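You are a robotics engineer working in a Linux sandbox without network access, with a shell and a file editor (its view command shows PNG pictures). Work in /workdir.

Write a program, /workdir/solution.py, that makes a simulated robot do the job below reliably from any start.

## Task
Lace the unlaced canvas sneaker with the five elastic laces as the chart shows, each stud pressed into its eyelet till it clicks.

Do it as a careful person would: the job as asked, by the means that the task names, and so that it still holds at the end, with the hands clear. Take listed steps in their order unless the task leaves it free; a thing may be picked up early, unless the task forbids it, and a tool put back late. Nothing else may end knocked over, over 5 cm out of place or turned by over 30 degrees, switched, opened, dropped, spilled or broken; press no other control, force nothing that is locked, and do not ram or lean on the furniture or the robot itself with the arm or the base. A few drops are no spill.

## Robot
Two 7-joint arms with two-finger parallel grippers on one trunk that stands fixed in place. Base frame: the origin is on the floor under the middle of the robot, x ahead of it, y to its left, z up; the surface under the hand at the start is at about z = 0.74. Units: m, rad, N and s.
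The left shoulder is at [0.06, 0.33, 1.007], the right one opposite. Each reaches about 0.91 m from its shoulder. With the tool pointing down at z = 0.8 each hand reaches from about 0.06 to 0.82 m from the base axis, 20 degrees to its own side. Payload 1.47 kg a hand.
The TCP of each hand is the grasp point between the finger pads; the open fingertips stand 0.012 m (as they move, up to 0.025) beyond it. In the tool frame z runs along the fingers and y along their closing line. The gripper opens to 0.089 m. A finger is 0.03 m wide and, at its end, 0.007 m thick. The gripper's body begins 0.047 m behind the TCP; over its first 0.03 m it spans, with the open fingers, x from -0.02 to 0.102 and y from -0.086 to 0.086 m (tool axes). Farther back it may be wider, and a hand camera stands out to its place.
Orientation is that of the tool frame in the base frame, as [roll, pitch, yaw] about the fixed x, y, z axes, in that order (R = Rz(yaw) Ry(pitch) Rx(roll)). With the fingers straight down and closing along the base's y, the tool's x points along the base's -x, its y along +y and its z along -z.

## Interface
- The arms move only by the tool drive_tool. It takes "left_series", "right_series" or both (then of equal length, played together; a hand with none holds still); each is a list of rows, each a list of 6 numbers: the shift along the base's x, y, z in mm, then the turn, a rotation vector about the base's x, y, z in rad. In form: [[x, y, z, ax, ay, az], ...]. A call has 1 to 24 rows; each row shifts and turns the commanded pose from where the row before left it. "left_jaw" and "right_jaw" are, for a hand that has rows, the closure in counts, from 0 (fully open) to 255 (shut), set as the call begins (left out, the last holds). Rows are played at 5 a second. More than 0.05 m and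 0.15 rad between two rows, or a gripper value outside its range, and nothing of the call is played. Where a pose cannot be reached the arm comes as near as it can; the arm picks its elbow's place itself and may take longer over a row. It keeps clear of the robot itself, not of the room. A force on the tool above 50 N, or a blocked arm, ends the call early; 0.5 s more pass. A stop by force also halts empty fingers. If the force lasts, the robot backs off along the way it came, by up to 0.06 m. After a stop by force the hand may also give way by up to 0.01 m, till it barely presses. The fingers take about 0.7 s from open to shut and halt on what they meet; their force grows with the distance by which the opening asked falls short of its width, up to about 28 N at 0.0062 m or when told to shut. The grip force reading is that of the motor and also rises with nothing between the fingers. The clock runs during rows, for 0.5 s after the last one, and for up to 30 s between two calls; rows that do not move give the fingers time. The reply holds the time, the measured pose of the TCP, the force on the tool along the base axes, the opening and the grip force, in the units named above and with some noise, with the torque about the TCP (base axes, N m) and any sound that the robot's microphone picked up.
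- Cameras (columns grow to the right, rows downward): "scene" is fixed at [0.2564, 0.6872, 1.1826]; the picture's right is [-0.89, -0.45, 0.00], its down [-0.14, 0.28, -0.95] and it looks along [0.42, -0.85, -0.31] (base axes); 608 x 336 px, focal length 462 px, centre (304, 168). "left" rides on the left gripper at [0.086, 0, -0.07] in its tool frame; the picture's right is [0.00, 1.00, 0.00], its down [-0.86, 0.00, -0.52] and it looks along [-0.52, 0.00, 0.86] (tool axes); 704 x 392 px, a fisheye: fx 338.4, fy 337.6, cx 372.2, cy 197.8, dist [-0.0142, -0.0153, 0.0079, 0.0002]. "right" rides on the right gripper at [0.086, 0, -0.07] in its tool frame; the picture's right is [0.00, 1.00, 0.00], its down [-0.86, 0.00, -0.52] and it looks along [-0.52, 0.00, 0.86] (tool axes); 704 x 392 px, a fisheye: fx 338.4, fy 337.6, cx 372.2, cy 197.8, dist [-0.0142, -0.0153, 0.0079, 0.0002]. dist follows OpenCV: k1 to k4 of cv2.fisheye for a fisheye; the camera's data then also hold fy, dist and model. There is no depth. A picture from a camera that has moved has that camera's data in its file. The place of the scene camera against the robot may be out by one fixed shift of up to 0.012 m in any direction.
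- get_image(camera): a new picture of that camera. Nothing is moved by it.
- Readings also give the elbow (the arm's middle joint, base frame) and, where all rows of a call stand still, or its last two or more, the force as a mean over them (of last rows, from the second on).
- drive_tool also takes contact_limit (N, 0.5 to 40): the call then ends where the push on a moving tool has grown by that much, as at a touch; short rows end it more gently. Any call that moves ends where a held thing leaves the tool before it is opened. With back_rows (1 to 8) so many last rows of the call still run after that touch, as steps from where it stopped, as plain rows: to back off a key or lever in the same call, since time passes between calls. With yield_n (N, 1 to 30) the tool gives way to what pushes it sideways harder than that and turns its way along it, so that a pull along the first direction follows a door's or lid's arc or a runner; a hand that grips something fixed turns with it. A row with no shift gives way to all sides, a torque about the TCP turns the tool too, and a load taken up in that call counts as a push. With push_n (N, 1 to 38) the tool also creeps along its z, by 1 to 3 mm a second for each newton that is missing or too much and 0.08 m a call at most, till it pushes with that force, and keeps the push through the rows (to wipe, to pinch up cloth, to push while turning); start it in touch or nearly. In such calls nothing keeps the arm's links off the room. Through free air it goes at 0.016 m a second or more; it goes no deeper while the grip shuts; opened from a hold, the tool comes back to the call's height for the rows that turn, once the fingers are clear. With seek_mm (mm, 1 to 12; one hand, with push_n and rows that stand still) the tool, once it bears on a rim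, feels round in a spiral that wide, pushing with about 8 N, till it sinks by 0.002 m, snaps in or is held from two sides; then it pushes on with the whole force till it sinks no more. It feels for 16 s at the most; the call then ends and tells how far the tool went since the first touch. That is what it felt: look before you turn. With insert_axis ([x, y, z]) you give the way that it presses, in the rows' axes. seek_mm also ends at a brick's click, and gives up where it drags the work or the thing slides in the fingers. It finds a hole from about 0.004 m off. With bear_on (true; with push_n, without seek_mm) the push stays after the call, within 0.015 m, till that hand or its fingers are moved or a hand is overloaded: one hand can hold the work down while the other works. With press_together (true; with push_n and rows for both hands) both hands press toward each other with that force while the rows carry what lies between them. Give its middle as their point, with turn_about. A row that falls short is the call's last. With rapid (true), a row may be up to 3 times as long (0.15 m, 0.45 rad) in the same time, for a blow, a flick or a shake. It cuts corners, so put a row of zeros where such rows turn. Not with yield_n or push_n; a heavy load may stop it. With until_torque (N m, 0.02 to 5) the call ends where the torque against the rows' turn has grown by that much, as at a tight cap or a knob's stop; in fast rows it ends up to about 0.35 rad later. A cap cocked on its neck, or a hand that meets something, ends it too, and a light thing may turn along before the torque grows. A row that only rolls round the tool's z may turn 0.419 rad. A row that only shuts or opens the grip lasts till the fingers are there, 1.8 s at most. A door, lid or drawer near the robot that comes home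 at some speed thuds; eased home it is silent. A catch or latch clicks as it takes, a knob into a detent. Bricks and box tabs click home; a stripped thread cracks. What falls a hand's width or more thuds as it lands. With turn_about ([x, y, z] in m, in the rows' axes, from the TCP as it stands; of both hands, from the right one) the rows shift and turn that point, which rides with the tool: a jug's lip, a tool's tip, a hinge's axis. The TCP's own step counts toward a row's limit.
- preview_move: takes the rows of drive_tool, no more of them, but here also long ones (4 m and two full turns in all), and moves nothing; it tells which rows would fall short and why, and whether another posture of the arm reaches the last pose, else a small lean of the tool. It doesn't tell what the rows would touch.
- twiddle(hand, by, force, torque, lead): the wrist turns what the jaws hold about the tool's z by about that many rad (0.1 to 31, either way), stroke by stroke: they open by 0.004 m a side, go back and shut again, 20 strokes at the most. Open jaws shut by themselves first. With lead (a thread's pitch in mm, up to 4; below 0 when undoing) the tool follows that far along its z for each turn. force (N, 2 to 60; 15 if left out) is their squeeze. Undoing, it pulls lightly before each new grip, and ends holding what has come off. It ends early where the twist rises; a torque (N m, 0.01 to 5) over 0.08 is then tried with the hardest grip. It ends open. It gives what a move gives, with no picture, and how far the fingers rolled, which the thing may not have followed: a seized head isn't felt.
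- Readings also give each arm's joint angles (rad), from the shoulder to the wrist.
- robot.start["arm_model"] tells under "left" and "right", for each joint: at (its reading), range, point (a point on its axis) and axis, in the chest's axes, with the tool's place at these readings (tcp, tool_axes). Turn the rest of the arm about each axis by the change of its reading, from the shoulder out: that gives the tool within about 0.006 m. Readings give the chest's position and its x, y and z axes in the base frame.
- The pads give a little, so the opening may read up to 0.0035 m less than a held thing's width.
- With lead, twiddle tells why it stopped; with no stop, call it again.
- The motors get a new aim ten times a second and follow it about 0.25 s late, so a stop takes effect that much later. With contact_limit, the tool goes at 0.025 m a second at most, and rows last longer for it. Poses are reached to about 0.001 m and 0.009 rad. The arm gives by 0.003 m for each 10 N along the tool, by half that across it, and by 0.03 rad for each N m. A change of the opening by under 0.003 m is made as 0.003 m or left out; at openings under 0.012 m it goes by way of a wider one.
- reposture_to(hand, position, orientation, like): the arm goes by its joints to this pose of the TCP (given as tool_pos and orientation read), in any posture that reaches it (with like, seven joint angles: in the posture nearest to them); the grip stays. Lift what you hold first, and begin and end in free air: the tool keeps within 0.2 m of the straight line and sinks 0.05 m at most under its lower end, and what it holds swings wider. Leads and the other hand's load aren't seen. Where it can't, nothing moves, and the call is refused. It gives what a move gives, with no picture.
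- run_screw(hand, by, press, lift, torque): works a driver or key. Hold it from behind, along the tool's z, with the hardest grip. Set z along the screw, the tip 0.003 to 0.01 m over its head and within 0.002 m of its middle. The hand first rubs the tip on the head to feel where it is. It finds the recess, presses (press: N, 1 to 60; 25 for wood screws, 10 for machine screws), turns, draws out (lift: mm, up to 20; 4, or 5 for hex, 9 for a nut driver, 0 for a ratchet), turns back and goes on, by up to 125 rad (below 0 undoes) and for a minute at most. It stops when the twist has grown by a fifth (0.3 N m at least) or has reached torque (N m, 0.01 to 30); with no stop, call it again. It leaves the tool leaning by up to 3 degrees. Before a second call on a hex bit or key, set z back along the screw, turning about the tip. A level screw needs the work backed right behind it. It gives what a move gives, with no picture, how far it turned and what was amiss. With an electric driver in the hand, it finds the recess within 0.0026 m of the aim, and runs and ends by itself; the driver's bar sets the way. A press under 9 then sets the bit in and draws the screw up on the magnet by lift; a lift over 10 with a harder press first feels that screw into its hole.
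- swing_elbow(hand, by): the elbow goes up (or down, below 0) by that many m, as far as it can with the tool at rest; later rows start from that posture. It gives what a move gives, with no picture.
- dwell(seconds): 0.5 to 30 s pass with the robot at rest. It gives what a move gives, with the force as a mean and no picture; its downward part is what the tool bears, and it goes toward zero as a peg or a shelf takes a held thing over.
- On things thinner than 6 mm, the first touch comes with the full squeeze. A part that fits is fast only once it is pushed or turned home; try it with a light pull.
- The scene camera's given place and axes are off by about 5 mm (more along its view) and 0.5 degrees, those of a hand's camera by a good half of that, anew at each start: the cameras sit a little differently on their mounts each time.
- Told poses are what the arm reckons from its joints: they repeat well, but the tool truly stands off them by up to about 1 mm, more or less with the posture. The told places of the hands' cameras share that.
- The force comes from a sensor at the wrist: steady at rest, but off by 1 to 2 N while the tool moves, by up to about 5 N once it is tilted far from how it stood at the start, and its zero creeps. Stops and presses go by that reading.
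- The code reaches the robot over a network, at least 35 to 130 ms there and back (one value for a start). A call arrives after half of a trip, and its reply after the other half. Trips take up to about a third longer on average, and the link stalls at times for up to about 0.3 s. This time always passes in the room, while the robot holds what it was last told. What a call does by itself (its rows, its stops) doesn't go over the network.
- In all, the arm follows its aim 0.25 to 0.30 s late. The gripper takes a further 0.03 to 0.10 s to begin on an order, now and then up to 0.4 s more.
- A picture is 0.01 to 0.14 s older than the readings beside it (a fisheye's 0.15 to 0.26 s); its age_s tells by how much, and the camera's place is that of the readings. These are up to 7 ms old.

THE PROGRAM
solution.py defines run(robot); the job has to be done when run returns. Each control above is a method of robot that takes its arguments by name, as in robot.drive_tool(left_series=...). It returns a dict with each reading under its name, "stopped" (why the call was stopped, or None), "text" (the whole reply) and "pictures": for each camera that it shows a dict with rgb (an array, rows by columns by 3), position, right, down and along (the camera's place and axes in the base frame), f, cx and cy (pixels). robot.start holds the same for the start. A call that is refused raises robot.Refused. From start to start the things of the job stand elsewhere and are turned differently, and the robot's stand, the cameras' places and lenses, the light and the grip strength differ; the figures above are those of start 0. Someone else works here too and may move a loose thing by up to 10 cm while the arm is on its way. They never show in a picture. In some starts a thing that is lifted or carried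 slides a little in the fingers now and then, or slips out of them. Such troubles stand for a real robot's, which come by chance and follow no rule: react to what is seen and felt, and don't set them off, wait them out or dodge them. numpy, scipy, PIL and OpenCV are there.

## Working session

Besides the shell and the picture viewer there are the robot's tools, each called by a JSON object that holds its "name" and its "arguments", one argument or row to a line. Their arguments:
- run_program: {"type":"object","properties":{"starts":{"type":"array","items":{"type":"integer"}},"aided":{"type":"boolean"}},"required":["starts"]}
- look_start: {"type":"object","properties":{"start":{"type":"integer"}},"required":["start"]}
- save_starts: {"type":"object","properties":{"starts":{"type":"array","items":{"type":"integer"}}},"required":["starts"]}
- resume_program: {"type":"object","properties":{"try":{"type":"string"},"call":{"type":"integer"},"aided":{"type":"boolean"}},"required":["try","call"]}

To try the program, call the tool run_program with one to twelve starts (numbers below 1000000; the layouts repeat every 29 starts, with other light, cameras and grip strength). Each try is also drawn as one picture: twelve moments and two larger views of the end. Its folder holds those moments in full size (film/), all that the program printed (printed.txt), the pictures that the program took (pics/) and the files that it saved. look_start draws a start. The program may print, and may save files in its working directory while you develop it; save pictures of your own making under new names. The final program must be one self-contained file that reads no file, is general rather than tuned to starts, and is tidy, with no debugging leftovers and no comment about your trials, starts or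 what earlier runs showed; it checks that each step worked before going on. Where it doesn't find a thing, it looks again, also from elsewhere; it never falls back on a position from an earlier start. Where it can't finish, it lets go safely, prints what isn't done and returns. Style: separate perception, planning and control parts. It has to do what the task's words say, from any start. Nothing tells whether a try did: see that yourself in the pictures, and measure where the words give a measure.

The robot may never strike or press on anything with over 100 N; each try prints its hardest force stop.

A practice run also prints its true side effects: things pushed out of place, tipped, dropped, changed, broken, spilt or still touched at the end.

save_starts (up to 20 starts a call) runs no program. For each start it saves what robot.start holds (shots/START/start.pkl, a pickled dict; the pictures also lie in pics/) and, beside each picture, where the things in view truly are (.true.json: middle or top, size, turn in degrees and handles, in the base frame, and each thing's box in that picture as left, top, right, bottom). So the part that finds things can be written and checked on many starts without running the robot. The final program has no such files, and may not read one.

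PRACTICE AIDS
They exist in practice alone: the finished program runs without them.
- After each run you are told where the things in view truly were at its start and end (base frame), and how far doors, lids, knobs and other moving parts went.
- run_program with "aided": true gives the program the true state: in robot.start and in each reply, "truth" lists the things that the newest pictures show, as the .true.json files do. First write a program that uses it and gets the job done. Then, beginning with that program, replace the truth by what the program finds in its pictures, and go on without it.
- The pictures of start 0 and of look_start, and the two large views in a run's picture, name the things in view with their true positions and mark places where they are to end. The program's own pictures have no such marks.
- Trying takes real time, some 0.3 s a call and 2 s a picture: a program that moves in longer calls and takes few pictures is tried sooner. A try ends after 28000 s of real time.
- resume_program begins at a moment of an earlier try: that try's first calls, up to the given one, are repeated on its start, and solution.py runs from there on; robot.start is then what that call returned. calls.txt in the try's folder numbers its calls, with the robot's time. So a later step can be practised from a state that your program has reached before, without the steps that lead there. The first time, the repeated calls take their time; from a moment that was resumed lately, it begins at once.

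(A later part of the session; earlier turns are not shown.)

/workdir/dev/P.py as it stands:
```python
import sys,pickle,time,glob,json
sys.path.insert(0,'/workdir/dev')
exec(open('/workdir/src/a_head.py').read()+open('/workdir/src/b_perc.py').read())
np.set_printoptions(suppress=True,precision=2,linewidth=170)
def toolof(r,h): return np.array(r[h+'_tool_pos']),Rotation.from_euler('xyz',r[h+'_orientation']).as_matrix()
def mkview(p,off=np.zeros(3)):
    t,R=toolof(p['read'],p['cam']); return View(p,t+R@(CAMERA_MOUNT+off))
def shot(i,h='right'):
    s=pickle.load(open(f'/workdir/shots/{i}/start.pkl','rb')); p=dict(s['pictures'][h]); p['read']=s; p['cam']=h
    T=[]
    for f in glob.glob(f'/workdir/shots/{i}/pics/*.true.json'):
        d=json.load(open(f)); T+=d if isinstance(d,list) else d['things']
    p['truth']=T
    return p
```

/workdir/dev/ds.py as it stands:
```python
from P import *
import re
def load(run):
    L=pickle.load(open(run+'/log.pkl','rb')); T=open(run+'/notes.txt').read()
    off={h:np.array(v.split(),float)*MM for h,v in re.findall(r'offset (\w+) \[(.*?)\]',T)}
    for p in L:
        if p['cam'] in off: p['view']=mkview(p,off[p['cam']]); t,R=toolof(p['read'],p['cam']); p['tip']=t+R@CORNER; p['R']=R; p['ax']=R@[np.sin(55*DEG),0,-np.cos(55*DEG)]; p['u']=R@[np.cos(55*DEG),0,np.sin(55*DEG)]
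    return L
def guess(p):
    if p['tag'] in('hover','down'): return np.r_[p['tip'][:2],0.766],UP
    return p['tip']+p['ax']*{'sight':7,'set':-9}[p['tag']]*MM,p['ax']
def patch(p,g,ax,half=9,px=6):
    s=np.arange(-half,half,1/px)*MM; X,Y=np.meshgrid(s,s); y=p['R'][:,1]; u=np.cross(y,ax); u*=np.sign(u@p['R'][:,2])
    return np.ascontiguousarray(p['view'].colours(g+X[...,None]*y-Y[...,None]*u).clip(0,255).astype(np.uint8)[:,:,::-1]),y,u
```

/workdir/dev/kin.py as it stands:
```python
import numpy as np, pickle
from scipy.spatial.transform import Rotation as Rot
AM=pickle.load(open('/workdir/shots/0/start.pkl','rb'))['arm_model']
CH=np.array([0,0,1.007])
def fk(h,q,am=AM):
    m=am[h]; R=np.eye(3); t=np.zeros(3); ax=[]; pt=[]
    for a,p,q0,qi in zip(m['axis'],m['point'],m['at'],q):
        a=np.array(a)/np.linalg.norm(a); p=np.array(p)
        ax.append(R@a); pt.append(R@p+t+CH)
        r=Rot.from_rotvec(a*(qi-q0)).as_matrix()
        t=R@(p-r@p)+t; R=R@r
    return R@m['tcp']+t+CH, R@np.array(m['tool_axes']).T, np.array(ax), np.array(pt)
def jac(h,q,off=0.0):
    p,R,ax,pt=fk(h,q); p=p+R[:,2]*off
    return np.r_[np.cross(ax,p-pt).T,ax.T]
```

{"name": "run_program", "arguments": {
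  "starts": [111,112,113,114,115,116,117,118,119,120,121,122]
}}

```text
start 111: the program ran to its end; ended at 456 s after 326 calls; force stops 0; side effects: none; picture: runs/024_start111/film.png
truly, at the start (base frame, m): elastic lace middle [0.614, 0.106, 0.758]; lace stud middle [0.6, 0.13, 0.757], turned -80.0 degrees; lace stud middle [0.609, 0.079, 0.757], turned -80.0 degrees; elastic lace middle [0.648, 0.112, 0.758]; lace stud middle [0.633, 0.136, 0.757], turned -80.0 degrees; lace stud middle [0.642, 0.085, 0.757], turned -80.0 degrees; elastic lace middle [0.681, 0.118, 0.758]; lace stud middle [0.667, 0.142, 0.757], turned -80.0 degrees; lace stud middle [0.676, 0.091, 0.757], turned -80.0 degrees; elastic lace middle [0.714, 0.124, 0.758]; lace stud middle [0.7, 0.148, 0.757], turned -80.0 degrees; lace stud middle [0.709, 0.097, 0.757], turned -80.0 degrees; elastic lace middle [0.748, 0.13, 0.758]; lace stud middle [0.734, 0.154, 0.757], turned -80.0 degrees; lace stud middle [0.743, 0.103, 0.757], turned -80.0 degrees; unlaced canvas sneaker middle [0.646, -0.07, 0.781], turned -100.0 degrees
truly, at the end (base frame, m): elastic lace middle [0.712, -0.082, 0.794]; lace stud middle [0.709, -0.056, 0.799], turned -44.0 degrees; lace stud middle [0.701, -0.106, 0.799], turned -49.0 degrees; elastic lace middle [0.677, -0.077, 0.799]; lace stud middle [0.69, -0.052, 0.804], turned -46.0 degrees; lace stud middle [0.663, -0.1, 0.807], turned -56.0 degrees; elastic lace middle [0.682, -0.076, 0.8]; lace stud middle [0.671, -0.049, 0.806], turned -55.0 degrees; lace stud middle [0.682, -0.103, 0.803], turned -65.0 degrees; elastic lace middle [0.639, -0.071, 0.805]; lace stud middle [0.652, -0.046, 0.81], turned -64.0 degrees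; lace stud middle [0.624, -0.093, 0.812], turned -86.0 degrees; elastic lace middle [0.644, -0.069, 0.806]; lace stud middle [0.633, -0.043, 0.812], turned -67.0 degrees; lace stud middle [0.643, -0.097, 0.809], turned -99.0 degrees; unlaced canvas sneaker middle [0.646, -0.07, 0.781], turned -99.0 degrees
All five laces are in, and each stud has clicked.

start 112: the program ran to its end; ended at 445 s after 313 calls; force stops 0; side effects: none; picture: runs/024_start112/film.png
truly, at the start (base frame, m): elastic lace middle [0.502, 0.041, 0.758]; lace stud middle [0.48, 0.058, 0.757], turned -57.0 degrees; lace stud middle [0.508, 0.014, 0.757], turned -57.0 degrees; elastic lace middle [0.53, 0.06, 0.758]; lace stud middle [0.508, 0.076, 0.757], turned -57.0 degrees; lace stud middle [0.536, 0.032, 0.757], turned -57.0 degrees; elastic lace middle [0.559, 0.078, 0.758]; lace stud middle [0.537, 0.095, 0.757], turned -57.0 degrees; lace stud middle [0.565, 0.051, 0.757], turned -57.0 degrees; elastic lace middle [0.588, 0.096, 0.758]; lace stud middle [0.565, 0.113, 0.757], turned -57.0 degrees; lace stud middle [0.594, 0.069, 0.757], turned -57.0 degrees; elastic lace middle [0.616, 0.115, 0.758]; lace stud middle [0.594, 0.131, 0.757], turned -57.0 degrees; lace stud middle [0.622, 0.088, 0.757], turned -57.0 degrees; unlaced canvas sneaker middle [0.664, -0.146, 0.781], turned -76.0 degrees
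truly, at the end (base frame, m): elastic lace middle [0.723, -0.134, 0.798]; lace stud middle [0.716, -0.108, 0.8], turned -40.0 degrees; lace stud middle [0.728, -0.158, 0.8], turned -59.0 degrees; elastic lace middle [0.695, -0.14, 0.799]; lace stud middle [0.697, -0.113, 0.803], turned -39.0 degrees; lace stud middle [0.691, -0.167, 0.807], turned -49.0 degrees; elastic lace middle [0.697, -0.14, 0.801]; lace stud middle [0.678, -0.118, 0.806], turned -39.0 degrees; lace stud middle [0.709, -0.162, 0.803], turned -48.0 degrees; elastic lace middle [0.657, -0.149, 0.805]; lace stud middle [0.66, -0.122, 0.809], turned -40.0 degrees; lace stud middle [0.653, -0.176, 0.812], turned -49.0 degrees; elastic lace middle [0.656, -0.149, 0.808]; lace stud middle [0.641, -0.127, 0.812], turned -41.0 degrees; lace stud middle [0.672, -0.171, 0.809], turned -49.0 degrees; lace holder middle [0.556, 0.076, 0.748], turned -57.0 degrees
All five laces are in, and each stud has clicked.

start 113: the program ran to its end; ended at 456 s after 324 calls; force stops 0; side effects: none; picture: runs/024_start113/film.png
truly, at the start (base frame, m): elastic lace middle [0.658, 0.126, 0.758]; lace stud middle [0.657, 0.154, 0.757], turned -109.0 degrees; lace stud middle [0.64, 0.105, 0.757], turned -109.0 degrees; elastic lace middle [0.69, 0.115, 0.758]; lace stud middle [0.69, 0.143, 0.757], turned -109.0 degrees; lace stud middle [0.672, 0.094, 0.757], turned -109.0 degrees; elastic lace middle [0.722, 0.104, 0.758]; lace stud middle [0.722, 0.131, 0.757], turned -109.0 degrees; lace stud middle [0.704, 0.082, 0.757], turned -109.0 degrees; elastic lace middle [0.754, 0.092, 0.758]; lace stud middle [0.754, 0.12, 0.757], turned -109.0 degrees; lace stud middle [0.736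, 0.071, 0.757], turned -109.0 degrees; elastic lace middle [0.786, 0.081, 0.758]; lace stud middle [0.786, 0.109, 0.757], turned -109.0 degrees; lace stud middle [0.769, 0.06, 0.757], turned -109.0 degrees; unlaced canvas sneaker middle [0.632, -0.109, 0.781], turned -110.0 degrees
truly, at the end (base frame, m): elastic lace middle [0.693, -0.133, 0.794]; lace stud middle [0.695, -0.106, 0.8], turned -113.0 degrees; lace stud middle [0.678, -0.154, 0.8], turned -154.0 degrees; elastic lace middle [0.66, -0.122, 0.799]; lace stud middle [0.677, -0.1, 0.803], turned -123.0 degrees; lace stud middle [0.642, -0.141, 0.806], turned -154.0 degrees; elastic lace middle [0.666, -0.121, 0.8]; lace stud middle [0.659, -0.093, 0.806], turned -123.0 degrees; lace stud middle [0.66, -0.148, 0.803], turned -154.0 degrees; elastic lace middle [0.624, -0.109, 0.805]; lace stud middle [0.641, -0.087, 0.809], turned -123.0 degrees; lace stud middle [0.606, -0.128, 0.812], turned -154.0 degrees; elastic lace middle [0.629, -0.108, 0.806]; lace stud middle [0.623, -0.08, 0.812], turned -123.0 degrees; lace stud middle [0.624, -0.135, 0.81], turned -154.0 degrees; unlaced canvas sneaker middle [0.631, -0.109, 0.781], turned -110.0 degrees
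All five laces are in, and each stud has clicked.

start 114: the program ran to its end; ended at 434 s after 318 calls; force stops 0; side effects: none; picture: runs/024_start114/film.png
truly, at the start (base frame, m): elastic lace middle [0.657, -0.006, 0.758]; lace stud middle [0.636, 0.012, 0.757], turned -61.0 degrees; lace stud middle [0.661, -0.033, 0.757], turned -61.0 degrees; elastic lace middle [0.687, 0.011, 0.758]; lace stud middle [0.666, 0.029, 0.757], turned -61.0 degrees; lace stud middle [0.691, -0.017, 0.757], turned -61.0 degrees; elastic lace middle [0.717, 0.027, 0.758]; lace stud middle [0.696, 0.045, 0.757], turned -61.0 degrees; lace stud middle [0.721, 0.0, 0.757], turned -61.0 degrees; elastic lace middle [0.747, 0.044, 0.758]; lace stud middle [0.725, 0.062, 0.757], turned -61.0 degrees; lace stud middle [0.751, 0.016, 0.757], turned -61.0 degrees; elastic lace middle [0.776, 0.06, 0.758]; lace stud middle [0.755, 0.078, 0.757], turned -61.0 degrees; lace stud middle [0.78, 0.033, 0.757], turned -61.0 degrees
truly, at the end (base frame, m): elastic lace middle [0.745, -0.142, 0.798]; lace stud middle [0.739, -0.116, 0.8], turned -28.0 degrees; lace stud middle [0.747, -0.166, 0.8], turned -26.0 degrees; elastic lace middle [0.714, -0.146, 0.799]; lace stud middle [0.72, -0.118, 0.803], turned -28.0 degrees; lace stud middle [0.708, -0.172, 0.806], turned -28.0 degrees; elastic lace middle [0.719, -0.143, 0.799]; lace stud middle [0.701, -0.121, 0.806], turned -37.0 degrees; lace stud middle [0.728, -0.169, 0.803], turned -37.0 degrees; elastic lace middle [0.677, -0.152, 0.805]; lace stud middle [0.682, -0.124, 0.809], turned -37.0 degrees; lace stud middle [0.67, -0.177, 0.812], turned -48.0 degrees; elastic lace middle [0.681, -0.148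, 0.806]; lace stud middle [0.663, -0.127, 0.812], turned -47.0 degrees; lace stud middle [0.689, -0.174, 0.809], turned -57.0 degrees; unlaced canvas sneaker middle [0.683, -0.148, 0.781], turned -82.0 degrees
All five laces are in, and each stud has clicked.

start 115: the program ran to its end; ended at 443 s after 320 calls; force stops 0; side effects: none; picture: runs/024_start115/film.png
truly, at the start (base frame, m): elastic lace middle [0.581, 0.093, 0.758]; lace stud middle [0.577, 0.121, 0.757], turned -103.0 degrees; lace stud middle [0.565, 0.07, 0.757], turned -103.0 degrees; elastic lace middle [0.614, 0.085, 0.758]; lace stud middle [0.611, 0.113, 0.757], turned -103.0 degrees; lace stud middle [0.598, 0.062, 0.757], turned -103.0 degrees; lace stud middle [0.644, 0.105, 0.757], turned -103.0 degrees; lace stud middle [0.631, 0.054, 0.757], turned -103.0 degrees; lace stud middle [0.677, 0.097, 0.757], turned -103.0 degrees; lace stud middle [0.71, 0.089, 0.757], turned -103.0 degrees; unlaced canvas sneaker middle [0.642, -0.075, 0.781], turned -95.0 degrees; lace holder middle [0.644, 0.078, 0.748], turned -103.0 degrees; laced canvas sneaker middle [0.74, -0.312, 0.781], turned -94.0 degrees
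truly, at the end (base frame, m): elastic lace middle [0.702, -0.081, 0.798]; lace stud middle [0.703, -0.055, 0.8], turned -44.0 degrees; lace stud middle [0.699, -0.106, 0.8], turned -83.0 degrees; elastic lace middle [0.673, -0.079, 0.799]; lace stud middle [0.684, -0.053, 0.803], turned -54.0 degrees; lace stud middle [0.661, -0.103, 0.806], turned -72.0 degrees; elastic lace middle [0.673, -0.078, 0.802]; lace stud middle [0.665, -0.052, 0.806], turned -54.0 degrees; lace stud middle [0.68, -0.104, 0.803], turned -63.0 degrees; elastic lace middle [0.634, -0.076, 0.805]; lace stud middle [0.646, -0.05, 0.81], turned -54.0 degrees; lace stud middle [0.622, -0.1, 0.813], turned -63.0 degrees; elastic lace middle [0.637, -0.077, 0.807]; lace stud middle [0.626, -0.049, 0.812], turned -53.0 degrees; lace stud middle [0.641, -0.102, 0.809], turned -63.0 degrees; unlaced canvas sneaker middle [0.641, -0.074, 0.781], turned -94.0 degrees
All five laces are in, and each stud has clicked.

start 116: the program ran to its end; ended at 461 s after 318 calls; force stops 0; side effects: none; picture: runs/024_start116/film.png
truly, at the start (base frame, m): elastic lace middle [0.585, 0.051, 0.758]; lace stud middle [0.571, 0.075, 0.757], turned -80.0 degrees; lace stud middle [0.58, 0.024, 0.757], turned -80.0 degrees; elastic lace middle [0.619, 0.057, 0.758]; lace stud middle [0.605, 0.081, 0.757], turned -80.0 degrees; lace stud middle [0.614, 0.03, 0.757], turned -80.0 degrees; elastic lace middle [0.652, 0.063, 0.758]; lace stud middle [0.638, 0.087, 0.757], turned -80.0 degrees; lace stud middle [0.647, 0.036, 0.757], turned -80.0 degrees; elastic lace middle [0.686, 0.069, 0.758]; lace stud middle [0.672, 0.093, 0.757], turned -80.0 degrees; lace stud middle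 [0.681, 0.042, 0.757], turned -80.0 degrees; elastic lace middle [0.719, 0.075, 0.758]; lace stud middle [0.705, 0.099, 0.757], turned -80.0 degrees; lace stud middle [0.714, 0.048, 0.757], turned -80.0 degrees; unlaced canvas sneaker middle [0.707, -0.128, 0.781], turned -106.0 degrees
truly, at the end (base frame, m): elastic lace middle [0.766, -0.147, 0.798]; lace stud middle [0.771, -0.121, 0.8], turned -51.0 degrees; lace stud middle [0.757, -0.17, 0.8], turned -71.0 degrees; elastic lace middle [0.737, -0.138, 0.799]; lace stud middle [0.752, -0.116, 0.803], turned -46.0 degrees; lace stud middle [0.72, -0.16, 0.806], turned -61.0 degrees; elastic lace middle [0.737, -0.138, 0.802]; lace stud middle [0.734, -0.11, 0.806], turned -46.0 degrees; lace stud middle [0.739, -0.165, 0.804], turned -60.0 degrees; elastic lace middle [0.7, -0.128, 0.805]; lace stud middle [0.715, -0.105, 0.809], turned -50.0 degrees; lace stud middle [0.683, -0.149, 0.812], turned -61.0 degrees; elastic lace middle [0.705, -0.127, 0.806]; lace stud middle [0.697, -0.1, 0.812], turned -61.0 degrees; lace stud middle [0.702, -0.154, 0.809], turned -71.0 degrees; unlaced canvas sneaker middle [0.707, -0.128, 0.781], turned -106.0 degrees
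All five laces are in, and each stud has clicked.

start 117: the program ran to its end; ended at 451 s after 326 calls; force stops 0; side effects: none; picture: runs/024_start117/film.png
truly, at the start (base frame, m): elastic lace middle [0.66, 0.103, 0.758]; lace stud middle [0.654, 0.13, 0.757], turned -98.0 degrees; lace stud middle [0.647, 0.079, 0.757], turned -98.0 degrees; elastic lace middle [0.694, 0.098, 0.758]; lace stud middle [0.688, 0.125, 0.757], turned -98.0 degrees; lace stud middle [0.68, 0.074, 0.757], turned -98.0 degrees; elastic lace middle [0.727, 0.093, 0.758]; lace stud middle [0.721, 0.12, 0.757], turned -98.0 degrees; lace stud middle [0.714, 0.069, 0.757], turned -98.0 degrees; elastic lace middle [0.761, 0.088, 0.758]; lace stud middle [0.747, 0.064, 0.757], turned -98.0 degrees; elastic lace middle [0.795, 0.083, 0.758]; lace stud middle [0.781, 0.059, 0.757], turned -98.0 degrees; unlaced canvas sneaker middle [0.662, -0.073, 0.781], turned -83.0 degrees; lace holder middle [0.724, 0.094, 0.748], turned -98.0 degrees; laced canvas sneaker middle [0.74, -0.312, 0.781], turned -94.0 degrees
truly, at the end (base frame, m): elastic lace middle [0.723, -0.068, 0.798]; lace stud middle [0.718, -0.042, 0.8], turned -36.0 degrees; lace stud middle [0.724, -0.093, 0.801], turned -77.0 degrees; elastic lace middle [0.694, -0.072, 0.799]; lace stud middle [0.699, -0.044, 0.803], turned -48.0 degrees; lace stud middle [0.686, -0.097, 0.806], turned -67.0 degrees; elastic lace middle [0.694, -0.071, 0.802]; lace stud middle [0.68, -0.047, 0.806], turned -47.0 degrees; lace stud middle [0.705, -0.095, 0.803], turned -67.0 degrees; elastic lace middle [0.655, -0.076, 0.805]; lace stud middle [0.661, -0.049, 0.809], turned -47.0 degrees; lace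 stud middle [0.648, -0.102, 0.813], turned -68.0 degrees; elastic lace middle [0.66, -0.073, 0.806]; lace stud middle [0.642, -0.051, 0.812], turned -56.0 degrees; lace stud middle [0.667, -0.1, 0.809], turned -57.0 degrees; unlaced canvas sneaker middle [0.661, -0.073, 0.781], turned -83.0 degrees
All five laces are in, and each stud has clicked.

start 118: the program ran to its end; ended at 488 s after 339 calls; force stops 0; side effects: none; picture: runs/024_start118/film.png
truly, at the start (base frame, m): elastic lace middle [0.634, 0.112, 0.758]; lace stud middle [0.627, 0.138, 0.757], turned -96.0 degrees; lace stud middle [0.621, 0.087, 0.757], turned -96.0 degrees; elastic lace middle [0.668, 0.108, 0.758]; lace stud middle [0.661, 0.135, 0.757], turned -96.0 degrees; lace stud middle [0.655, 0.083, 0.757], turned -96.0 degrees; elastic lace middle [0.702, 0.104, 0.758]; lace stud middle [0.695, 0.131, 0.757], turned -96.0 degrees; lace stud middle [0.689, 0.079, 0.757], turned -96.0 degrees; elastic lace middle [0.735, 0.1, 0.758]; lace stud middle [0.728, 0.127, 0.757], turned -96.0 degrees; lace stud middle [0.723, 0.075, 0.757], turned -96.0 degrees; lace stud middle [0.762, 0.123, 0.757], turned -96.0 degrees; lace stud middle [0.756, 0.072, 0.757], turned -96.0 degrees; unlaced canvas sneaker middle [0.648, -0.087, 0.781], turned -72.0 degrees; lace holder middle [0.698, 0.104, 0.748], turned -96.0 degrees
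truly, at the end (base frame, m): elastic lace middle [0.707, -0.069, 0.798]; lace stud middle [0.697, -0.045, 0.8], turned -83.0 degrees; lace stud middle [0.713, -0.094, 0.8], turned -96.0 degrees; elastic lace middle [0.679, -0.078, 0.799]; lace stud middle [0.679, -0.051, 0.804], turned -82.0 degrees; lace stud middle [0.676, -0.106, 0.806], turned -85.0 degrees; elastic lace middle [0.683, -0.075, 0.8]; lace stud middle [0.66, -0.057, 0.806], turned -83.0 degrees; lace stud middle [0.694, -0.1, 0.803], turned -84.0 degrees; elastic lace middle [0.642, -0.091, 0.805]; lace stud middle [0.642, -0.063, 0.81], turned -34.0 degrees; lace stud middle [0.639, -0.118, 0.812], turned -65.0 degrees; elastic lace middle [0.643, -0.09, 0.807]; lace stud middle [0.623, -0.069, 0.812], turned -43.0 degrees; lace stud middle [0.658, -0.112, 0.809], turned -67.0 degrees; unlaced canvas sneaker middle [0.647, -0.087, 0.781], turned -72.0 degrees
All five laces are in, and each stud has clicked.

start 119: the program ran to its end; ended at 402 s after 281 calls; force stops 0; side effects: none; picture: runs/024_start119/film.png
truly, at the start (base frame, m): elastic lace middle [0.664, 0.085, 0.758]; lace stud middle [0.643, 0.103, 0.757], turned -60.0 degrees; lace stud middle [0.669, 0.058, 0.757], turned -60.0 degrees; elastic lace middle [0.694, 0.102, 0.758]; lace stud middle [0.672, 0.12, 0.757], turned -60.0 degrees; lace stud middle [0.698, 0.075, 0.757], turned -60.0 degrees; elastic lace middle [0.723, 0.119, 0.758]; lace stud middle [0.702, 0.137, 0.757], turned -60.0 degrees; lace stud middle [0.728, 0.092, 0.757], turned -60.0 degrees; elastic lace middle [0.753, 0.136, 0.758]; lace stud middle [0.731, 0.154, 0.757], turned -60.0 degrees; lace stud middle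 [0.757, 0.108, 0.757], turned -60.0 degrees; elastic lace middle [0.782, 0.153, 0.758]; lace stud middle [0.761, 0.17, 0.757], turned -60.0 degrees; lace stud middle [0.787, 0.125, 0.757], turned -60.0 degrees; lace holder middle [0.72, 0.117, 0.748], turned -60.0 degrees
truly, at the end (base frame, m): elastic lace middle [0.762, -0.156, 0.798]; lace stud middle [0.764, -0.13, 0.8], turned -52.0 degrees; lace stud middle [0.759, -0.18, 0.8], turned -70.0 degrees; elastic lace middle [0.733, -0.153, 0.799]; lace stud middle [0.745, -0.128, 0.803], turned -61.0 degrees; lace stud middle [0.72, -0.177, 0.806], turned -71.0 degrees; elastic lace middle [0.735, -0.153, 0.801]; lace stud middle [0.725, -0.126, 0.806], turned -62.0 degrees; lace stud middle [0.74, -0.179, 0.803], turned -71.0 degrees; elastic lace middle [0.694, -0.149, 0.805]; lace stud middle [0.706, -0.124, 0.81], turned -61.0 degrees; lace stud middle [0.682, -0.173, 0.812], turned -71.0 degrees; elastic lace middle [0.771, 0.152, 0.759]; lace stud middle [0.758, 0.178, 0.762], turned -154.0 degrees; lace stud middle [0.786, 0.124, 0.757], turned -62.0 degrees; unlaced canvas sneaker middle [0.702, -0.148, 0.781], turned -96.0 degrees
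Not done: the left hand fell short of its place. 4 of 5 laces were fastened.

start 120: the program ran to its end; ended at 462 s after 317 calls; force stops 0; side effects: none; picture: runs/024_start120/film.png
truly, at the start (base frame, m): elastic lace middle [0.622, 0.122, 0.758]; lace stud middle [0.624, 0.15, 0.757], turned -113.0 degrees; lace stud middle [0.603, 0.102, 0.757], turned -113.0 degrees; elastic lace middle [0.654, 0.108, 0.758]; lace stud middle [0.655, 0.136, 0.757], turned -113.0 degrees; lace stud middle [0.634, 0.088, 0.757], turned -113.0 degrees; elastic lace middle [0.685, 0.095, 0.758]; lace stud middle [0.686, 0.123, 0.757], turned -113.0 degrees; lace stud middle [0.665, 0.075, 0.757], turned -113.0 degrees; elastic lace middle [0.716, 0.081, 0.758]; lace stud middle [0.717, 0.109, 0.757], turned -113.0 degrees; lace stud middle [0.697, 0.061, 0.757], turned -113.0 degrees; elastic lace middle [0.747, 0.068, 0.758]; lace stud middle [0.748, 0.096, 0.757], turned -113.0 degrees; lace stud middle [0.728, 0.048, 0.757], turned -113.0 degrees; unlaced canvas sneaker middle [0.653, -0.092, 0.781], turned -78.0 degrees
truly, at the end (base frame, m): elastic lace middle [0.713, -0.081, 0.798]; lace stud middle [0.706, -0.056, 0.8], turned -96.0 degrees; lace stud middle [0.717, -0.105, 0.8], turned -124.0 degrees; elastic lace middle [0.684, -0.087, 0.799]; lace stud middle [0.687, -0.06, 0.803], turned -84.0 degrees; lace stud middle [0.679, -0.114, 0.806], turned -106.0 degrees; elastic lace middle [0.688, -0.084, 0.8]; lace stud middle [0.668, -0.064, 0.806], turned -84.0 degrees; lace stud middle [0.698, -0.11, 0.803], turned -98.0 degrees; elastic lace middle [0.647, -0.095, 0.805]; lace stud middle [0.649, -0.068, 0.809], turned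 -84.0 degrees; lace stud middle [0.641, -0.122, 0.812], turned -86.0 degrees; elastic lace middle [0.646, -0.095, 0.807]; lace stud middle [0.63, -0.072, 0.812], turned -66.0 degrees; lace stud middle [0.66, -0.118, 0.809], turned -67.0 degrees; unlaced canvas sneaker middle [0.652, -0.092, 0.781], turned -78.0 degrees
All five laces are in, and each stud has clicked.

start 121: the program ran to its end; ended at 414 s after 301 calls; force stops 0; side effects: none; picture: runs/024_start121/film.png
truly, at the start (base frame, m): elastic lace middle [0.615, 0.113, 0.758]; lace stud middle [0.607, 0.14, 0.757], turned -93.0 degrees; lace stud middle [0.604, 0.088, 0.757], turned -93.0 degrees; elastic lace middle [0.649, 0.111, 0.758]; lace stud middle [0.641, 0.138, 0.757], turned -93.0 degrees; lace stud middle [0.638, 0.086, 0.757], turned -93.0 degrees; elastic lace middle [0.683, 0.109, 0.758]; lace stud middle [0.675, 0.136, 0.757], turned -93.0 degrees; lace stud middle [0.672, 0.084, 0.757], turned -93.0 degrees; elastic lace middle [0.717, 0.107, 0.758]; lace stud middle [0.709, 0.134, 0.757], turned -93.0 degrees; lace stud middle [0.706, 0.082, 0.757], turned -93.0 degrees; lace stud middle [0.743, 0.132, 0.757], turned -93.0 degrees; lace stud middle [0.74, 0.08, 0.757], turned -93.0 degrees; unlaced canvas sneaker middle [0.637, -0.097, 0.781], turned -112.0 degrees; lace holder middle [0.68, 0.109, 0.748], turned -93.0 degrees
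truly, at the end (base frame, m): elastic lace middle [0.693, -0.123, 0.798]; lace stud middle [0.701, -0.097, 0.801], turned -71.0 degrees; lace stud middle [0.682, -0.145, 0.8], turned -100.0 degrees; elastic lace middle [0.665, -0.111, 0.798]; lace stud middle [0.683, -0.09, 0.803], turned -70.0 degrees; lace stud middle [0.646, -0.13, 0.806], turned -80.0 degrees; elastic lace middle [0.67, -0.111, 0.8]; lace stud middle [0.665, -0.083, 0.806], turned -70.0 degrees; lace stud middle [0.664, -0.138, 0.803], turned -89.0 degrees; elastic lace middle [0.629, -0.097, 0.805]; lace stud middle [0.647, -0.076, 0.809], turned -117.0 degrees; lace stud middle [0.61, -0.116, 0.812], turned -140.0 degrees; elastic lace middle [0.634, -0.096, 0.806]; lace stud middle [0.629, -0.069, 0.812], turned -117.0 degrees; lace stud middle [0.628, -0.123, 0.809], turned -149.0 degrees; unlaced canvas sneaker middle [0.636, -0.097, 0.781], turned -112.0 degrees
All five laces are in, and each stud has clicked.

start 122: the program ran to its end; ended at 462 s after 323 calls; force stops 0; side effects: none; picture: runs/024_start122/film.png
truly, at the start (base frame, m): elastic lace middle [0.621, 0.087, 0.758]; lace stud middle [0.599, 0.104, 0.757], turned -58.0 degrees; lace stud middle [0.626, 0.06, 0.757], turned -58.0 degrees; elastic lace middle [0.65, 0.105, 0.758]; lace stud middle [0.627, 0.122, 0.757], turned -58.0 degrees; lace stud middle [0.655, 0.078, 0.757], turned -58.0 degrees; elastic lace middle [0.678, 0.123, 0.758]; lace stud middle [0.656, 0.14, 0.757], turned -58.0 degrees; lace stud middle [0.684, 0.096, 0.757], turned -58.0 degrees; elastic lace middle [0.707, 0.141, 0.758]; lace stud middle [0.685, 0.158, 0.757], turned -58.0 degrees; lace stud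 middle [0.713, 0.114, 0.757], turned -58.0 degrees; elastic lace middle [0.736, 0.16, 0.758]; lace stud middle [0.714, 0.176, 0.757], turned -58.0 degrees; lace stud middle [0.741, 0.132, 0.757], turned -58.0 degrees; unlaced canvas sneaker middle [0.678, -0.114, 0.781], turned -85.0 degrees
truly, at the end (base frame, m): elastic lace middle [0.744, -0.108, 0.794]; lace stud middle [0.734, -0.084, 0.8], turned -48.0 degrees; lace stud middle [0.739, -0.134, 0.8], turned -59.0 degrees; elastic lace middle [0.709, -0.112, 0.799]; lace stud middle [0.715, -0.086, 0.803], turned -47.0 degrees; lace stud middle [0.701, -0.138, 0.806], turned -57.0 degrees; elastic lace middle [0.713, -0.11, 0.8]; lace stud middle [0.696, -0.087, 0.806], turned -47.0 degrees; lace stud middle [0.72, -0.136, 0.803], turned -56.0 degrees; elastic lace middle [0.67, -0.117, 0.805]; lace stud middle [0.676, -0.09, 0.809], turned -48.0 degrees; lace stud middle [0.662, -0.142, 0.812], turned -57.0 degrees; elastic lace middle [0.671, -0.116, 0.808]; lace stud middle [0.657, -0.091, 0.812], turned -47.0 degrees; lace stud middle [0.682, -0.14, 0.809], turned -57.0 degrees; unlaced canvas sneaker middle [0.677, -0.114, 0.781], turned -84.0 degrees
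All five laces are in, and each stud has clicked.
```

```bash
cd /workdir; python3 dev/brief.py 'runs/024*' | cut -c1-260; tail -32 runs/024_start119/notes.txt | cut -c1-250
```

```text
start111 cal 0.78 shoe 0.82 hold 0.88 rest 0.88 stand 0.67 room 10.08 held -0.7..0.4 touch 10 F 14 21 18 17 18 22 11 9 18 12 lm 8.00 drift 4 0 final ['4 0', '10 0']
start112 cal 0.79 shoe 0.84 hold 0.79 rest 0.71 stand 0.64 room 12.00 held -0.8..0.6 touch 10 F 13 16 17 11 10 13 16 10 15 19 lm 8.00 drift 2 2 final ['4 0', '7 0']
start113 cal 0.69 shoe 0.92 hold 0.88 rest 0.84 stand 0.73 room 12.00 held -0.6..0.6 touch 10 F 10- 20 20 17 21 18 13 14 20 13 lm 8.00 drift 4 2 final ['1 0', '9 0']
start114 cal 0.79 shoe 0.89 hold 0.77 rest 0.85 stand 0.67 room 3.57 held -0.5..1.5 touch 10 F 18 13 12 20 16 12 17 15 17 10 lm 8.00 drift 2 2 final ['4 0', '10 0']
start115 cal 0.73 shoe 0.87 hold 0.89 rest 0.76 stand 0.67 room 11.94 held -1.2..0.7 touch 10 F 20 13 18 13 17 12 13 17 9- 12 lm 8.00 drift 2 0 final ['5 0', '9 0']
start116 cal 0.76 shoe 0.85 hold 0.85 rest 0.71 stand 0.69 room 11.82 held -0.2..1.0 touch 10 F 13 9- 18 17 13 13 17 13 10- 20 lm 8.00 drift 0 2 final ['0 0', '10 0']
start117 cal 0.78 shoe 0.85 hold 0.89 rest 0.76 stand 0.70 room 8.77 held -0.7..0.2 touch 10 F 12 11 20 18 10 18 17 18 12 19 lm 8.00 drift 2 2 final ['5 0', '10 0']
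start118 cal 0.60 shoe 0.87 hold 0.91 rest 0.83 stand 0.63 room 9.33 held -0.6..0.2 touch 14 F 10 14 13 16 12 15 11 12 12 18 lm 8.00 drift 2 0 final ['0 0', '8 0']
start119 cal 0.70 shoe 0.78 hold 0.85 rest 0.72 stand 0.65 room 11.51 held -0.5..0.7 touch 8 F 18 17 20 12 19 16 11 10 lm 8.00 drift 0 2 final []
       377.4 TROUBLE the left hand fell short of its place
       379.6 TROUBLE the left hand fell short of its place
       381.7 TROUBLE the left hand fell short of its place
       383.9 GAVE UP the left hand fell short of its place
       393.8    call 278 [stopped in row 7 (left hand): the force on the tool changed by as much as was asked; the commanded pose now lies on the row's line, as far along as the tool got]
start120 cal 0.78 shoe 0.94 hold 0.84 rest 0.70 stand 0.69 room 8.70 held -0.6..0.6 touch 10 F 16 13 23 9 18 17 10 9- 12 20 lm 8.00 drift 0 2 final ['5 0', '10 0']
start121 cal 0.69 shoe 0.89 hold 0.91 rest 0.76 stand 0.69 room 10.01 held -0.4..0.6 touch 10 F 13 9- 15 12 15 9- 18 12 13 9 lm 8.00 drift 0 0 final ['0 0', '10 0']
start122 cal 0.76 shoe 0.85 hold 0.81 rest 0.79 stand 0.65 room 11.21 held -0.5..0.5 touch 10 F 11- 14 20 17 22 20 20 18 9 11 lm 8.00 drift 0 2 final ['3 0', '10 0']
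 333.6 press left 13.81 9.37 [0.67 0.25]
 335.0    call 241 [heard: snap]
 335.0 press left 11.37 11.30 [-0.72 0.33]
 335.0 snap 1 None
 339.7    pic 53 set right call 245
 339.7 standing right [-0.10 0.00 0.01] 0.87
 344.5 press right 12.27 -0.08 [0.09 0.21]
 346.3 press right 10.73 8.27 [-0.42 -0.86]
 347.6    call 250 [heard: snap]
 347.6 press right 8.92 10.42 [-0.89 -0.80]
 347.6 snap 1 None
 353.8    pic 54 survey left call 254
 353.8    pic 55 survey right call 255
 353.8 shoe (0.7020 -0.1500 -6.0) 0.99 holder (0.7220 0.1180 30.0) 0.90
 353.8 pick room 11.71
 358.8    pic 56 holder left call 257
 358.8 rest left [-1.20 -1.30 0.00] 0.77 tip [0.98 1.74 109.00]
 363.2    pic 57 hover left call 259
 363.2 rest left [-1.30 -1.20 0.00] 0.92 tip [0.80 1.05 24.80]
 363.2    pic 58 hover right call 260
 363.2 rest right [-1.50 -1.10 0.00] 0.96 tip [-0.04 -0.60 21.46]
 365.3    pic 59 down left call 262
 365.3 rest left [0.10 0.30 0.00] 0.92 tip [0.78 1.84 2.40]
 365.3    pic 60 down right call 263
 365.3 rest right [-0.30 -0.50 0.00] 0.96 tip [0.20 -0.57 -0.32]
 367.8 grip err [[0.60 -0.21 -0.19] [-0.11 0.31 0.40]]
 369.5 gaps [0.0117 0.0112]
 377.4 TROUBLE the left hand fell short of its place
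 379.6 TROUBLE the left hand fell short of its place
 381.7 TROUBLE the left hand fell short of its place
 383.9 GAVE UP the left hand fell short of its place
 393.8    call 278 [stopped in row 7 (left hand): the force on the tool changed by as much as was asked; the commanded pose now lies on the row's line, as far along as the tool got]
```

```bash
cd /workdir && ls runs/024_start119; sed -n '255,282p' runs/024_start119/calls.txt | cut -c1-220; cd dev; python3 - <<'E'
from ds import *
L=load('../runs/024_start119')
for i,p in enumerate(L):
    if p['cam']=='left': print(i,p['tag'],np.array(p['read']['left_joint angles']),p['read']['left_elbow'],p['tip'])
s=pickle.load(open('/workdir/shots/0/start.pkl','rb')); print(s['arm_model']['left']['range'])
E
cat post.py
```

```text
calls.txt
film
film.png
log.pkl
notes.txt
pics
printed.txt
solution.py
255 353.9 s get_image
256 358.8 s drive_tool
257 358.9 s get_image
258 363.2 s drive_tool
259 363.2 s get_image
260 363.3 s get_image
261 365.3 s drive_tool
262 365.4 s get_image
263 365.4 s get_image
264 366.6 s drive_tool
265 367.8 s drive_tool
266 369.5 s drive_tool
267 370.9 s drive_tool
268 372.9 s drive_tool
269 377.4 s drive_tool
270 378.2 s drive_tool
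271 379.6 s drive_tool
272 380.3 s drive_tool
273 381.7 s drive_tool
274 382.5 s drive_tool
275 383.9 s drive_tool
276 384.7 s drive_tool
277 388.4 s drive_tool
278 393.8 s drive_tool
279 395.6 s drive_tool
280 397.7 s drive_tool
281 402.5 s drive_tool
0 calib [-1.58  1.21  2.05  2.56 -1.51  1.07  0.94] [0.105, 0.5959, 1.132] [0.5  0.22 0.96]
2 survey [-1.02  1.04  1.7   2.17 -1.66  1.    1.11] [0.2358, 0.515, 1.1601] [0.6  0.12 0.93]
4 holder [-1.04  1.42  1.41  2.06 -1.77  0.41  0.31] [0.252, 0.5551, 1.0428] [0.65 0.11 0.87]
5 hover [-1.    1.55  1.26  1.98 -2.    0.35  0.37] [0.2609, 0.549, 0.996] [0.65 0.11 0.78]
7 down [-0.98  1.6   1.24  1.96 -2.06  0.34  0.39] [0.2628, 0.5461, 0.982] [0.64 0.1  0.76]
9 sight [-0.28  1.53  1.46  1.4  -1.86  0.58  0.7 ] [0.3559, 0.3598, 1.0141] [ 0.71 -0.13  0.86]
11 above [-0.1   1.63  1.48  1.04 -1.69  0.54  0.39] [0.3561, 0.308, 0.9849] [ 0.77 -0.13  0.83]
13 set [-0.1   1.65  1.48  1.03 -1.71  0.52  0.4 ] [0.3551, 0.3061, 0.979] [ 0.77 -0.13  0.82]
15 survey [-1.01  1.08  1.72  2.17 -1.68  1.04  1.1 ] [0.2389, 0.5189, 1.152] [0.6  0.12 0.93]
17 holder [-1.03  1.49  1.44  1.97 -1.68  0.46  0.15] [0.2559, 0.5539, 1.022] [0.68 0.12 0.87]
18 hover [-0.99  1.62  1.3   1.91 -1.85  0.37  0.17] [0.261, 0.5473, 0.9791] [0.67 0.12 0.78]
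20 down [-0.98  1.65  1.26  1.88 -1.9   0.35  0.19] [0.2639, 0.543, 0.969] [0.67 0.12 0.76]
22 sight [-0.34  1.57  1.47  1.46 -1.69  0.51  0.41] [0.354, 0.3789, 1.002] [ 0.69 -0.12  0.87]
24 above [-0.18  1.68  1.54  1.14 -1.54  0.54  0.11] [0.3561, 0.3299, 0.9739] [ 0.75 -0.12  0.84]
26 set [-0.17  1.68  1.51  1.13 -1.52  0.5   0.11] [0.3559, 0.3289, 0.9711] [ 0.75 -0.12  0.83]
28 survey [-1.02  1.04  1.7   2.17 -1.66  1.    1.1 ] [0.2349, 0.5159, 1.1599] [0.6  0.12 0.93]
30 holder [-0.99  1.51  1.44  1.88 -1.57  0.47  0.02] [0.2631, 0.547, 1.0181] [0.7  0.14 0.87]
31 hover [-0.96  1.63  1.32  1.82 -1.71  0.38  0.02] [0.2678, 0.541, 0.976] [0.7  0.14 0.78]
33 down [-0.95  1.66  1.28  1.8  -1.74  0.35  0.02] [0.269, 0.5381, 0.9671] [0.7  0.14 0.76]
35 sight [-0.39  1.53  1.45  1.55 -1.74  0.5   0.51] [0.3511, 0.3918, 1.012] [ 0.67 -0.12  0.87]
37 above [-0.24  1.62  1.47  1.25 -1.57  0.5   0.23] [0.356, 0.3489, 0.987] [ 0.73 -0.12  0.84]
39 set [-0.24  1.64  1.46  1.25 -1.59  0.47  0.23] [0.356, 0.348, 0.9801] [ 0.73 -0.12  0.83]
41 survey [-1.02  1.02  1.7   2.17 -1.64  0.98  1.11] [0.2318, 0.513, 1.1659] [0.6  0.12 0.93]
43 holder [-0.96  1.55  1.47  1.77 -1.47  0.51 -0.12] [0.271, 0.54, 1.0071] [0.73 0.16 0.87]
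44 hover [-0.93  1.65  1.34  1.72 -1.56  0.39 -0.15] [0.275, 0.5331, 0.971] [0.73 0.15 0.78]
46 down [-0.93  1.7   1.32  1.7  -1.59  0.38 -0.16] [0.275, 0.5299, 0.9581] [0.73 0.15 0.76]
48 sight [-0.42  1.49  1.42  1.62 -1.77  0.48  0.59] [0.3481, 0.4028, 1.0218] [ 0.65 -0.12  0.87]
50 above [-0.29  1.59  1.44  1.35 -1.6   0.48  0.3 ] [0.3551, 0.3651, 0.9951] [ 0.71 -0.12  0.85]
52 set [-0.29  1.62  1.44  1.36 -1.65  0.47  0.33] [0.3549, 0.3651, 0.9859] [ 0.71 -0.12  0.83]
54 survey [-1.03  1.    1.69  2.17 -1.63  0.97  1.1 ] [0.2299, 0.512, 1.17] [0.6  0.12 0.93]
56 holder [-0.88  1.67  1.61  1.55 -1.2   0.74 -0.59] [0.286, 0.5211, 0.9792] [0.76 0.17 0.87]
57 hover [-0.87  1.79  1.52  1.52 -1.25  0.65 -0.67] [0.2838, 0.5149, 0.9411] [0.76 0.17 0.78]
59 down [-0.86  1.76  1.44  1.51 -1.18  0.58 -0.72] [0.286, 0.5139, 0.944] [0.76 0.17 0.76]
[[-3.05433, 3.05433], [-2.02458, 2.05949], [-3.05433, 3.05433], [-0.05236, 3.15905], [-3.05433, 3.05433], [-1.65806, 3.10669], [-3.05433, 3.05433]]
from P import *
exec(open('/workdir/src/c_plan.py').read())
from kin import AM,CH
LIM=np.array(AM['left']['range'])
def rot(a,t):
    K=np.array([[0,-a[2],a[1]],[a[2],0,-a[0]],[-a[1],a[0],0]]); return np.eye(3)+np.sin(t)*K+(1-np.cos(t))*K@K
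PRE={h:(unit(AM[h]['axis']),np.array(AM[h]['point']),np.array(AM[h]['at']),np.array(AM[h]['tcp']),np.array(AM[h]['tool_axes']).T) for h in HANDS}
def fk(h,q):
    A,Pt,at,tcp,TA=PRE[h]; R=np.eye(3); t=CH*1.0; ax=[]; pt=[]
    for a,p,d in zip(A,Pt,q-at):
        ax.append(R@a); pt.append(R@p+t); r=rot(a,d); t=R@(p-r@p)+t; R=R@r
    return R@tcp+t,R@TA,np.array(ax),np.array(pt)
def rv(M): return 0.5*np.array([M[2,1]-M[1,2],M[0,2]-M[2,0],M[1,0]-M[0,1]])
def step(h,q,pose,n=6,like=None):
    p=pose.tip-pose.axes@CORNER
    for _ in range(n):
        p0,R0,ax,pt=fk(h,q); e=np.r_[p-p0,0.3*rv(pose.axes@R0.T)]
        J=np.r_[np.cross(ax,p0-pt).T,0.3*ax.T]
        if np.linalg.norm(e)<2e-4 and like is None: break
        Ji=J.T@np.linalg.inv(J@J.T+1e-4*np.eye(6)); d=Ji@e
        if like is not None: d+=0.3*(np.eye(7)-np.linalg.pinv(J)@J)@(like-q)
        q=np.clip(q+d*min(1,0.4/np.abs(d).max()),*LIM.T)
    return q,np.linalg.norm(e),np.linalg.svd(J,compute_uv=False)[-1]
def sample(rng,nudge=0):
    while True:
        s=Place(rng.uniform(.63,.71),rng.uniform(-.15,-.045),rng.uniform(-27,18)*DEG); h=Place(rng.uniform(.55,.72),rng.uniform(.02,.12),rng.uniform(-34,34)*DEG)
        if nudge:
            a=rng.uniform(0,6.283); d=rng.uniform(.04,nudge)*np.array([np.cos(a),np.sin(a)])
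            if rng.random()<.5: s=Place(s.x+d[0],s.y+d[1],s.heading)
            else: h=Place(h.x+d[0],h.y+d[1],h.heading)
        c=h.point(np.array([[x,y,0] for x in (-.095,0,.095) for y in (-.05,.05)]))
        if box_distance(s.local(c),SHOE_BOXES[:1])>0.035: return s,h
def at_height(poses, height): return shifted(poses, UP * (TABLE + height - min(pose.tip[2] for pose in poses.values())))
def cases(n,nudge=0,seed=0):
    rng=np.random.default_rng(seed); out=[]
    for i in range(n):
        s,h=sample(rng,nudge); k=(0,1,2,3,4,0,4)[i%7]
        g,r1=plan_pick(h,k,s); pl,r2=plan_place(s,CHART[k])
        out.append(dict(s=s,h=h,k=k,g=g,pl=pl,r=(r1,r2),way=[at_height(g,.125),g,at_height(g,.125),at_height(shifted(pl,s.vector([-.055,0,0])),.125),pl]))
    return out
def sim(h,q,start,way):
    worst=[0,9,9]; Q=[]; cur=start
    for goal in way:
        for p in path({h:cur},{h:goal[h]},0.03,0.12):
            q,e,sv=step(h,q,p[h]); worst=[max(worst[0],e),min(worst[1],sv),min(worst[2],np.minimum(q-LIM[:,0],LIM[:,1]-q)[[0,1,2,4,5,6]].min())]
        cur=goal[h]; Q.append(q)
    return np.array(Q),worst
if __name__=='__main__':
    C=cases(70); pickle.dump([{k:(tuple(v) if k in 'sh' else [{h:tuple(p) for h,p in w.items()} for w in v] if k=='way' else v) for k,v in c.items() if k not in('g','pl')} for c in C],open('cases.pkl','wb'))
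    az=lambda p:np.degrees(np.arctan2(p.axes[1,2],p.axes[0,2]))
    print(np.array([[az(c['g']['left']),az(c['g']['right']),az(c['pl']['left']),az(c['pl']['right']),*np.array(c['r'])/MM] for c in C]).round().T.astype(int))
```

```bash
cd /workdir/dev; python3 - <<'E'
from ds import *
exec(open('/workdir/src/c_plan.py').read())
L=load('../runs/024_start119')
print(L[56]['read']['text'])
for i in (43,44,56,57,59):
    R=L[i]['R']; az=np.degrees(np.arctan2(R[1,2],R[0,2])); print(i,az,np.degrees(np.arccos(-R[2,2])),np.degrees(np.arcsin(R[2,1])))
import re
for run in sorted(glob.glob('../runs/02[34]*')):
    T=open(run+'/notes.txt').read()
    A=np.array([[float(x) for x in m.split()] for m in re.findall(r'rest .* tip \[(.*?)\]',T)]); A[:,2]-=np.where(A[:,2]>60,106,np.where(A[:,2]>10,22,0))
    print(run[-3:],np.abs(A).max(0),end=' | ')
E
```

```text
time_s: 358.8
left_tool_pos: [0.758, 0.1832, 0.8943]
left_orientation: [3.14, -0.963, -1.049]
left_wrist_force: [-0.7, -0.3, 1.4]
left_mean force: [-0.5, -0.35, 1.3]
left_torque: [0.15, 0.03, 0.1]
left_finger_gap: 0.0211
left_grasp_force: 0.1
left_joint angles: [-0.88, 1.674, 1.609, 1.553, -1.201, 0.737, -0.588]
left_elbow: [0.286, 0.5211, 0.9792]
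right_tool_pos: [0.7802, 0.1186, 0.8908]
right_orientation: [-3.135, -0.96, 0.693]
right_wrist_force: [-0.1, 0.2, 0.3]
right_mean force: [0.29, 0.7, 0.14]
right_torque: [-0.04, 0.01, -0.03]
right_finger_gap: 0.0205
right_grasp_force: 0.0
right_joint angles: [-0.049, 1.52, 1.377, 1.002, -1.815, 0.522, 0.485]
right_elbow: [0.3551, -0.2931, 1.012]
left joints allow a turn about the tool's z of: [2.443, -4.887]
right joints allow a turn about the tool's z of: [2.618, -3.491]
chest position: [0.0001, -0.0, 1.007]
chest axes: [[1.0, 0.0, 0.0], [0.0, 1.0, 0.0], [0.0, 0.0, 1.0]]
43 -49.901115311831916 55.233181892947506 0.0520355891308645
44 -49.901115311831916 55.233181892947506 0.0520355891308645
56 -60.21443284257546 55.17588622119093 0.05211052497982654
57 -60.14463730709826 55.17584267082909 0.019391220710748797
59 -60.21443284257546 55.17588622119093 0.05211052497982654
101 [0.79 0.84 0.5 ] | 102 [0.52 0.71 0.84] | 103 [1.05 0.84 0.56] | 104 [0.69 0.91 0.56] | 105 [0.63 0.35 0.56] | 106 [1.01 1.2  0.98] | 107 [0.71 0.46 0.4 ] | 108 [0.9  0.57 0.71] | 109 [0.75 1.06 1.91] | 110 [0.81 0.75 0.43] | 111 [0.37 0.43 0.44] | 112 [0.78 0.95 0.54] | 111 [0.78 0.69 0.64] | 112 [1.05 0.72 0.58] | 113 [1.58 1.47 1.26] | 114 [1.07 0.92 0.86] | 115 [0.59 0.51 0.74] | 116 [0.7  0.55 0.56] | 117 [0.61 0.64 0.92] | 118 [0.93 0.75 0.92] | 119 [0.98 1.84 3.  ] | 120 [1.21 1.07 1.46] | 121 [0.65 0.71 0.66] | 122 [1.37 1.77 1.3 ] | 
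```

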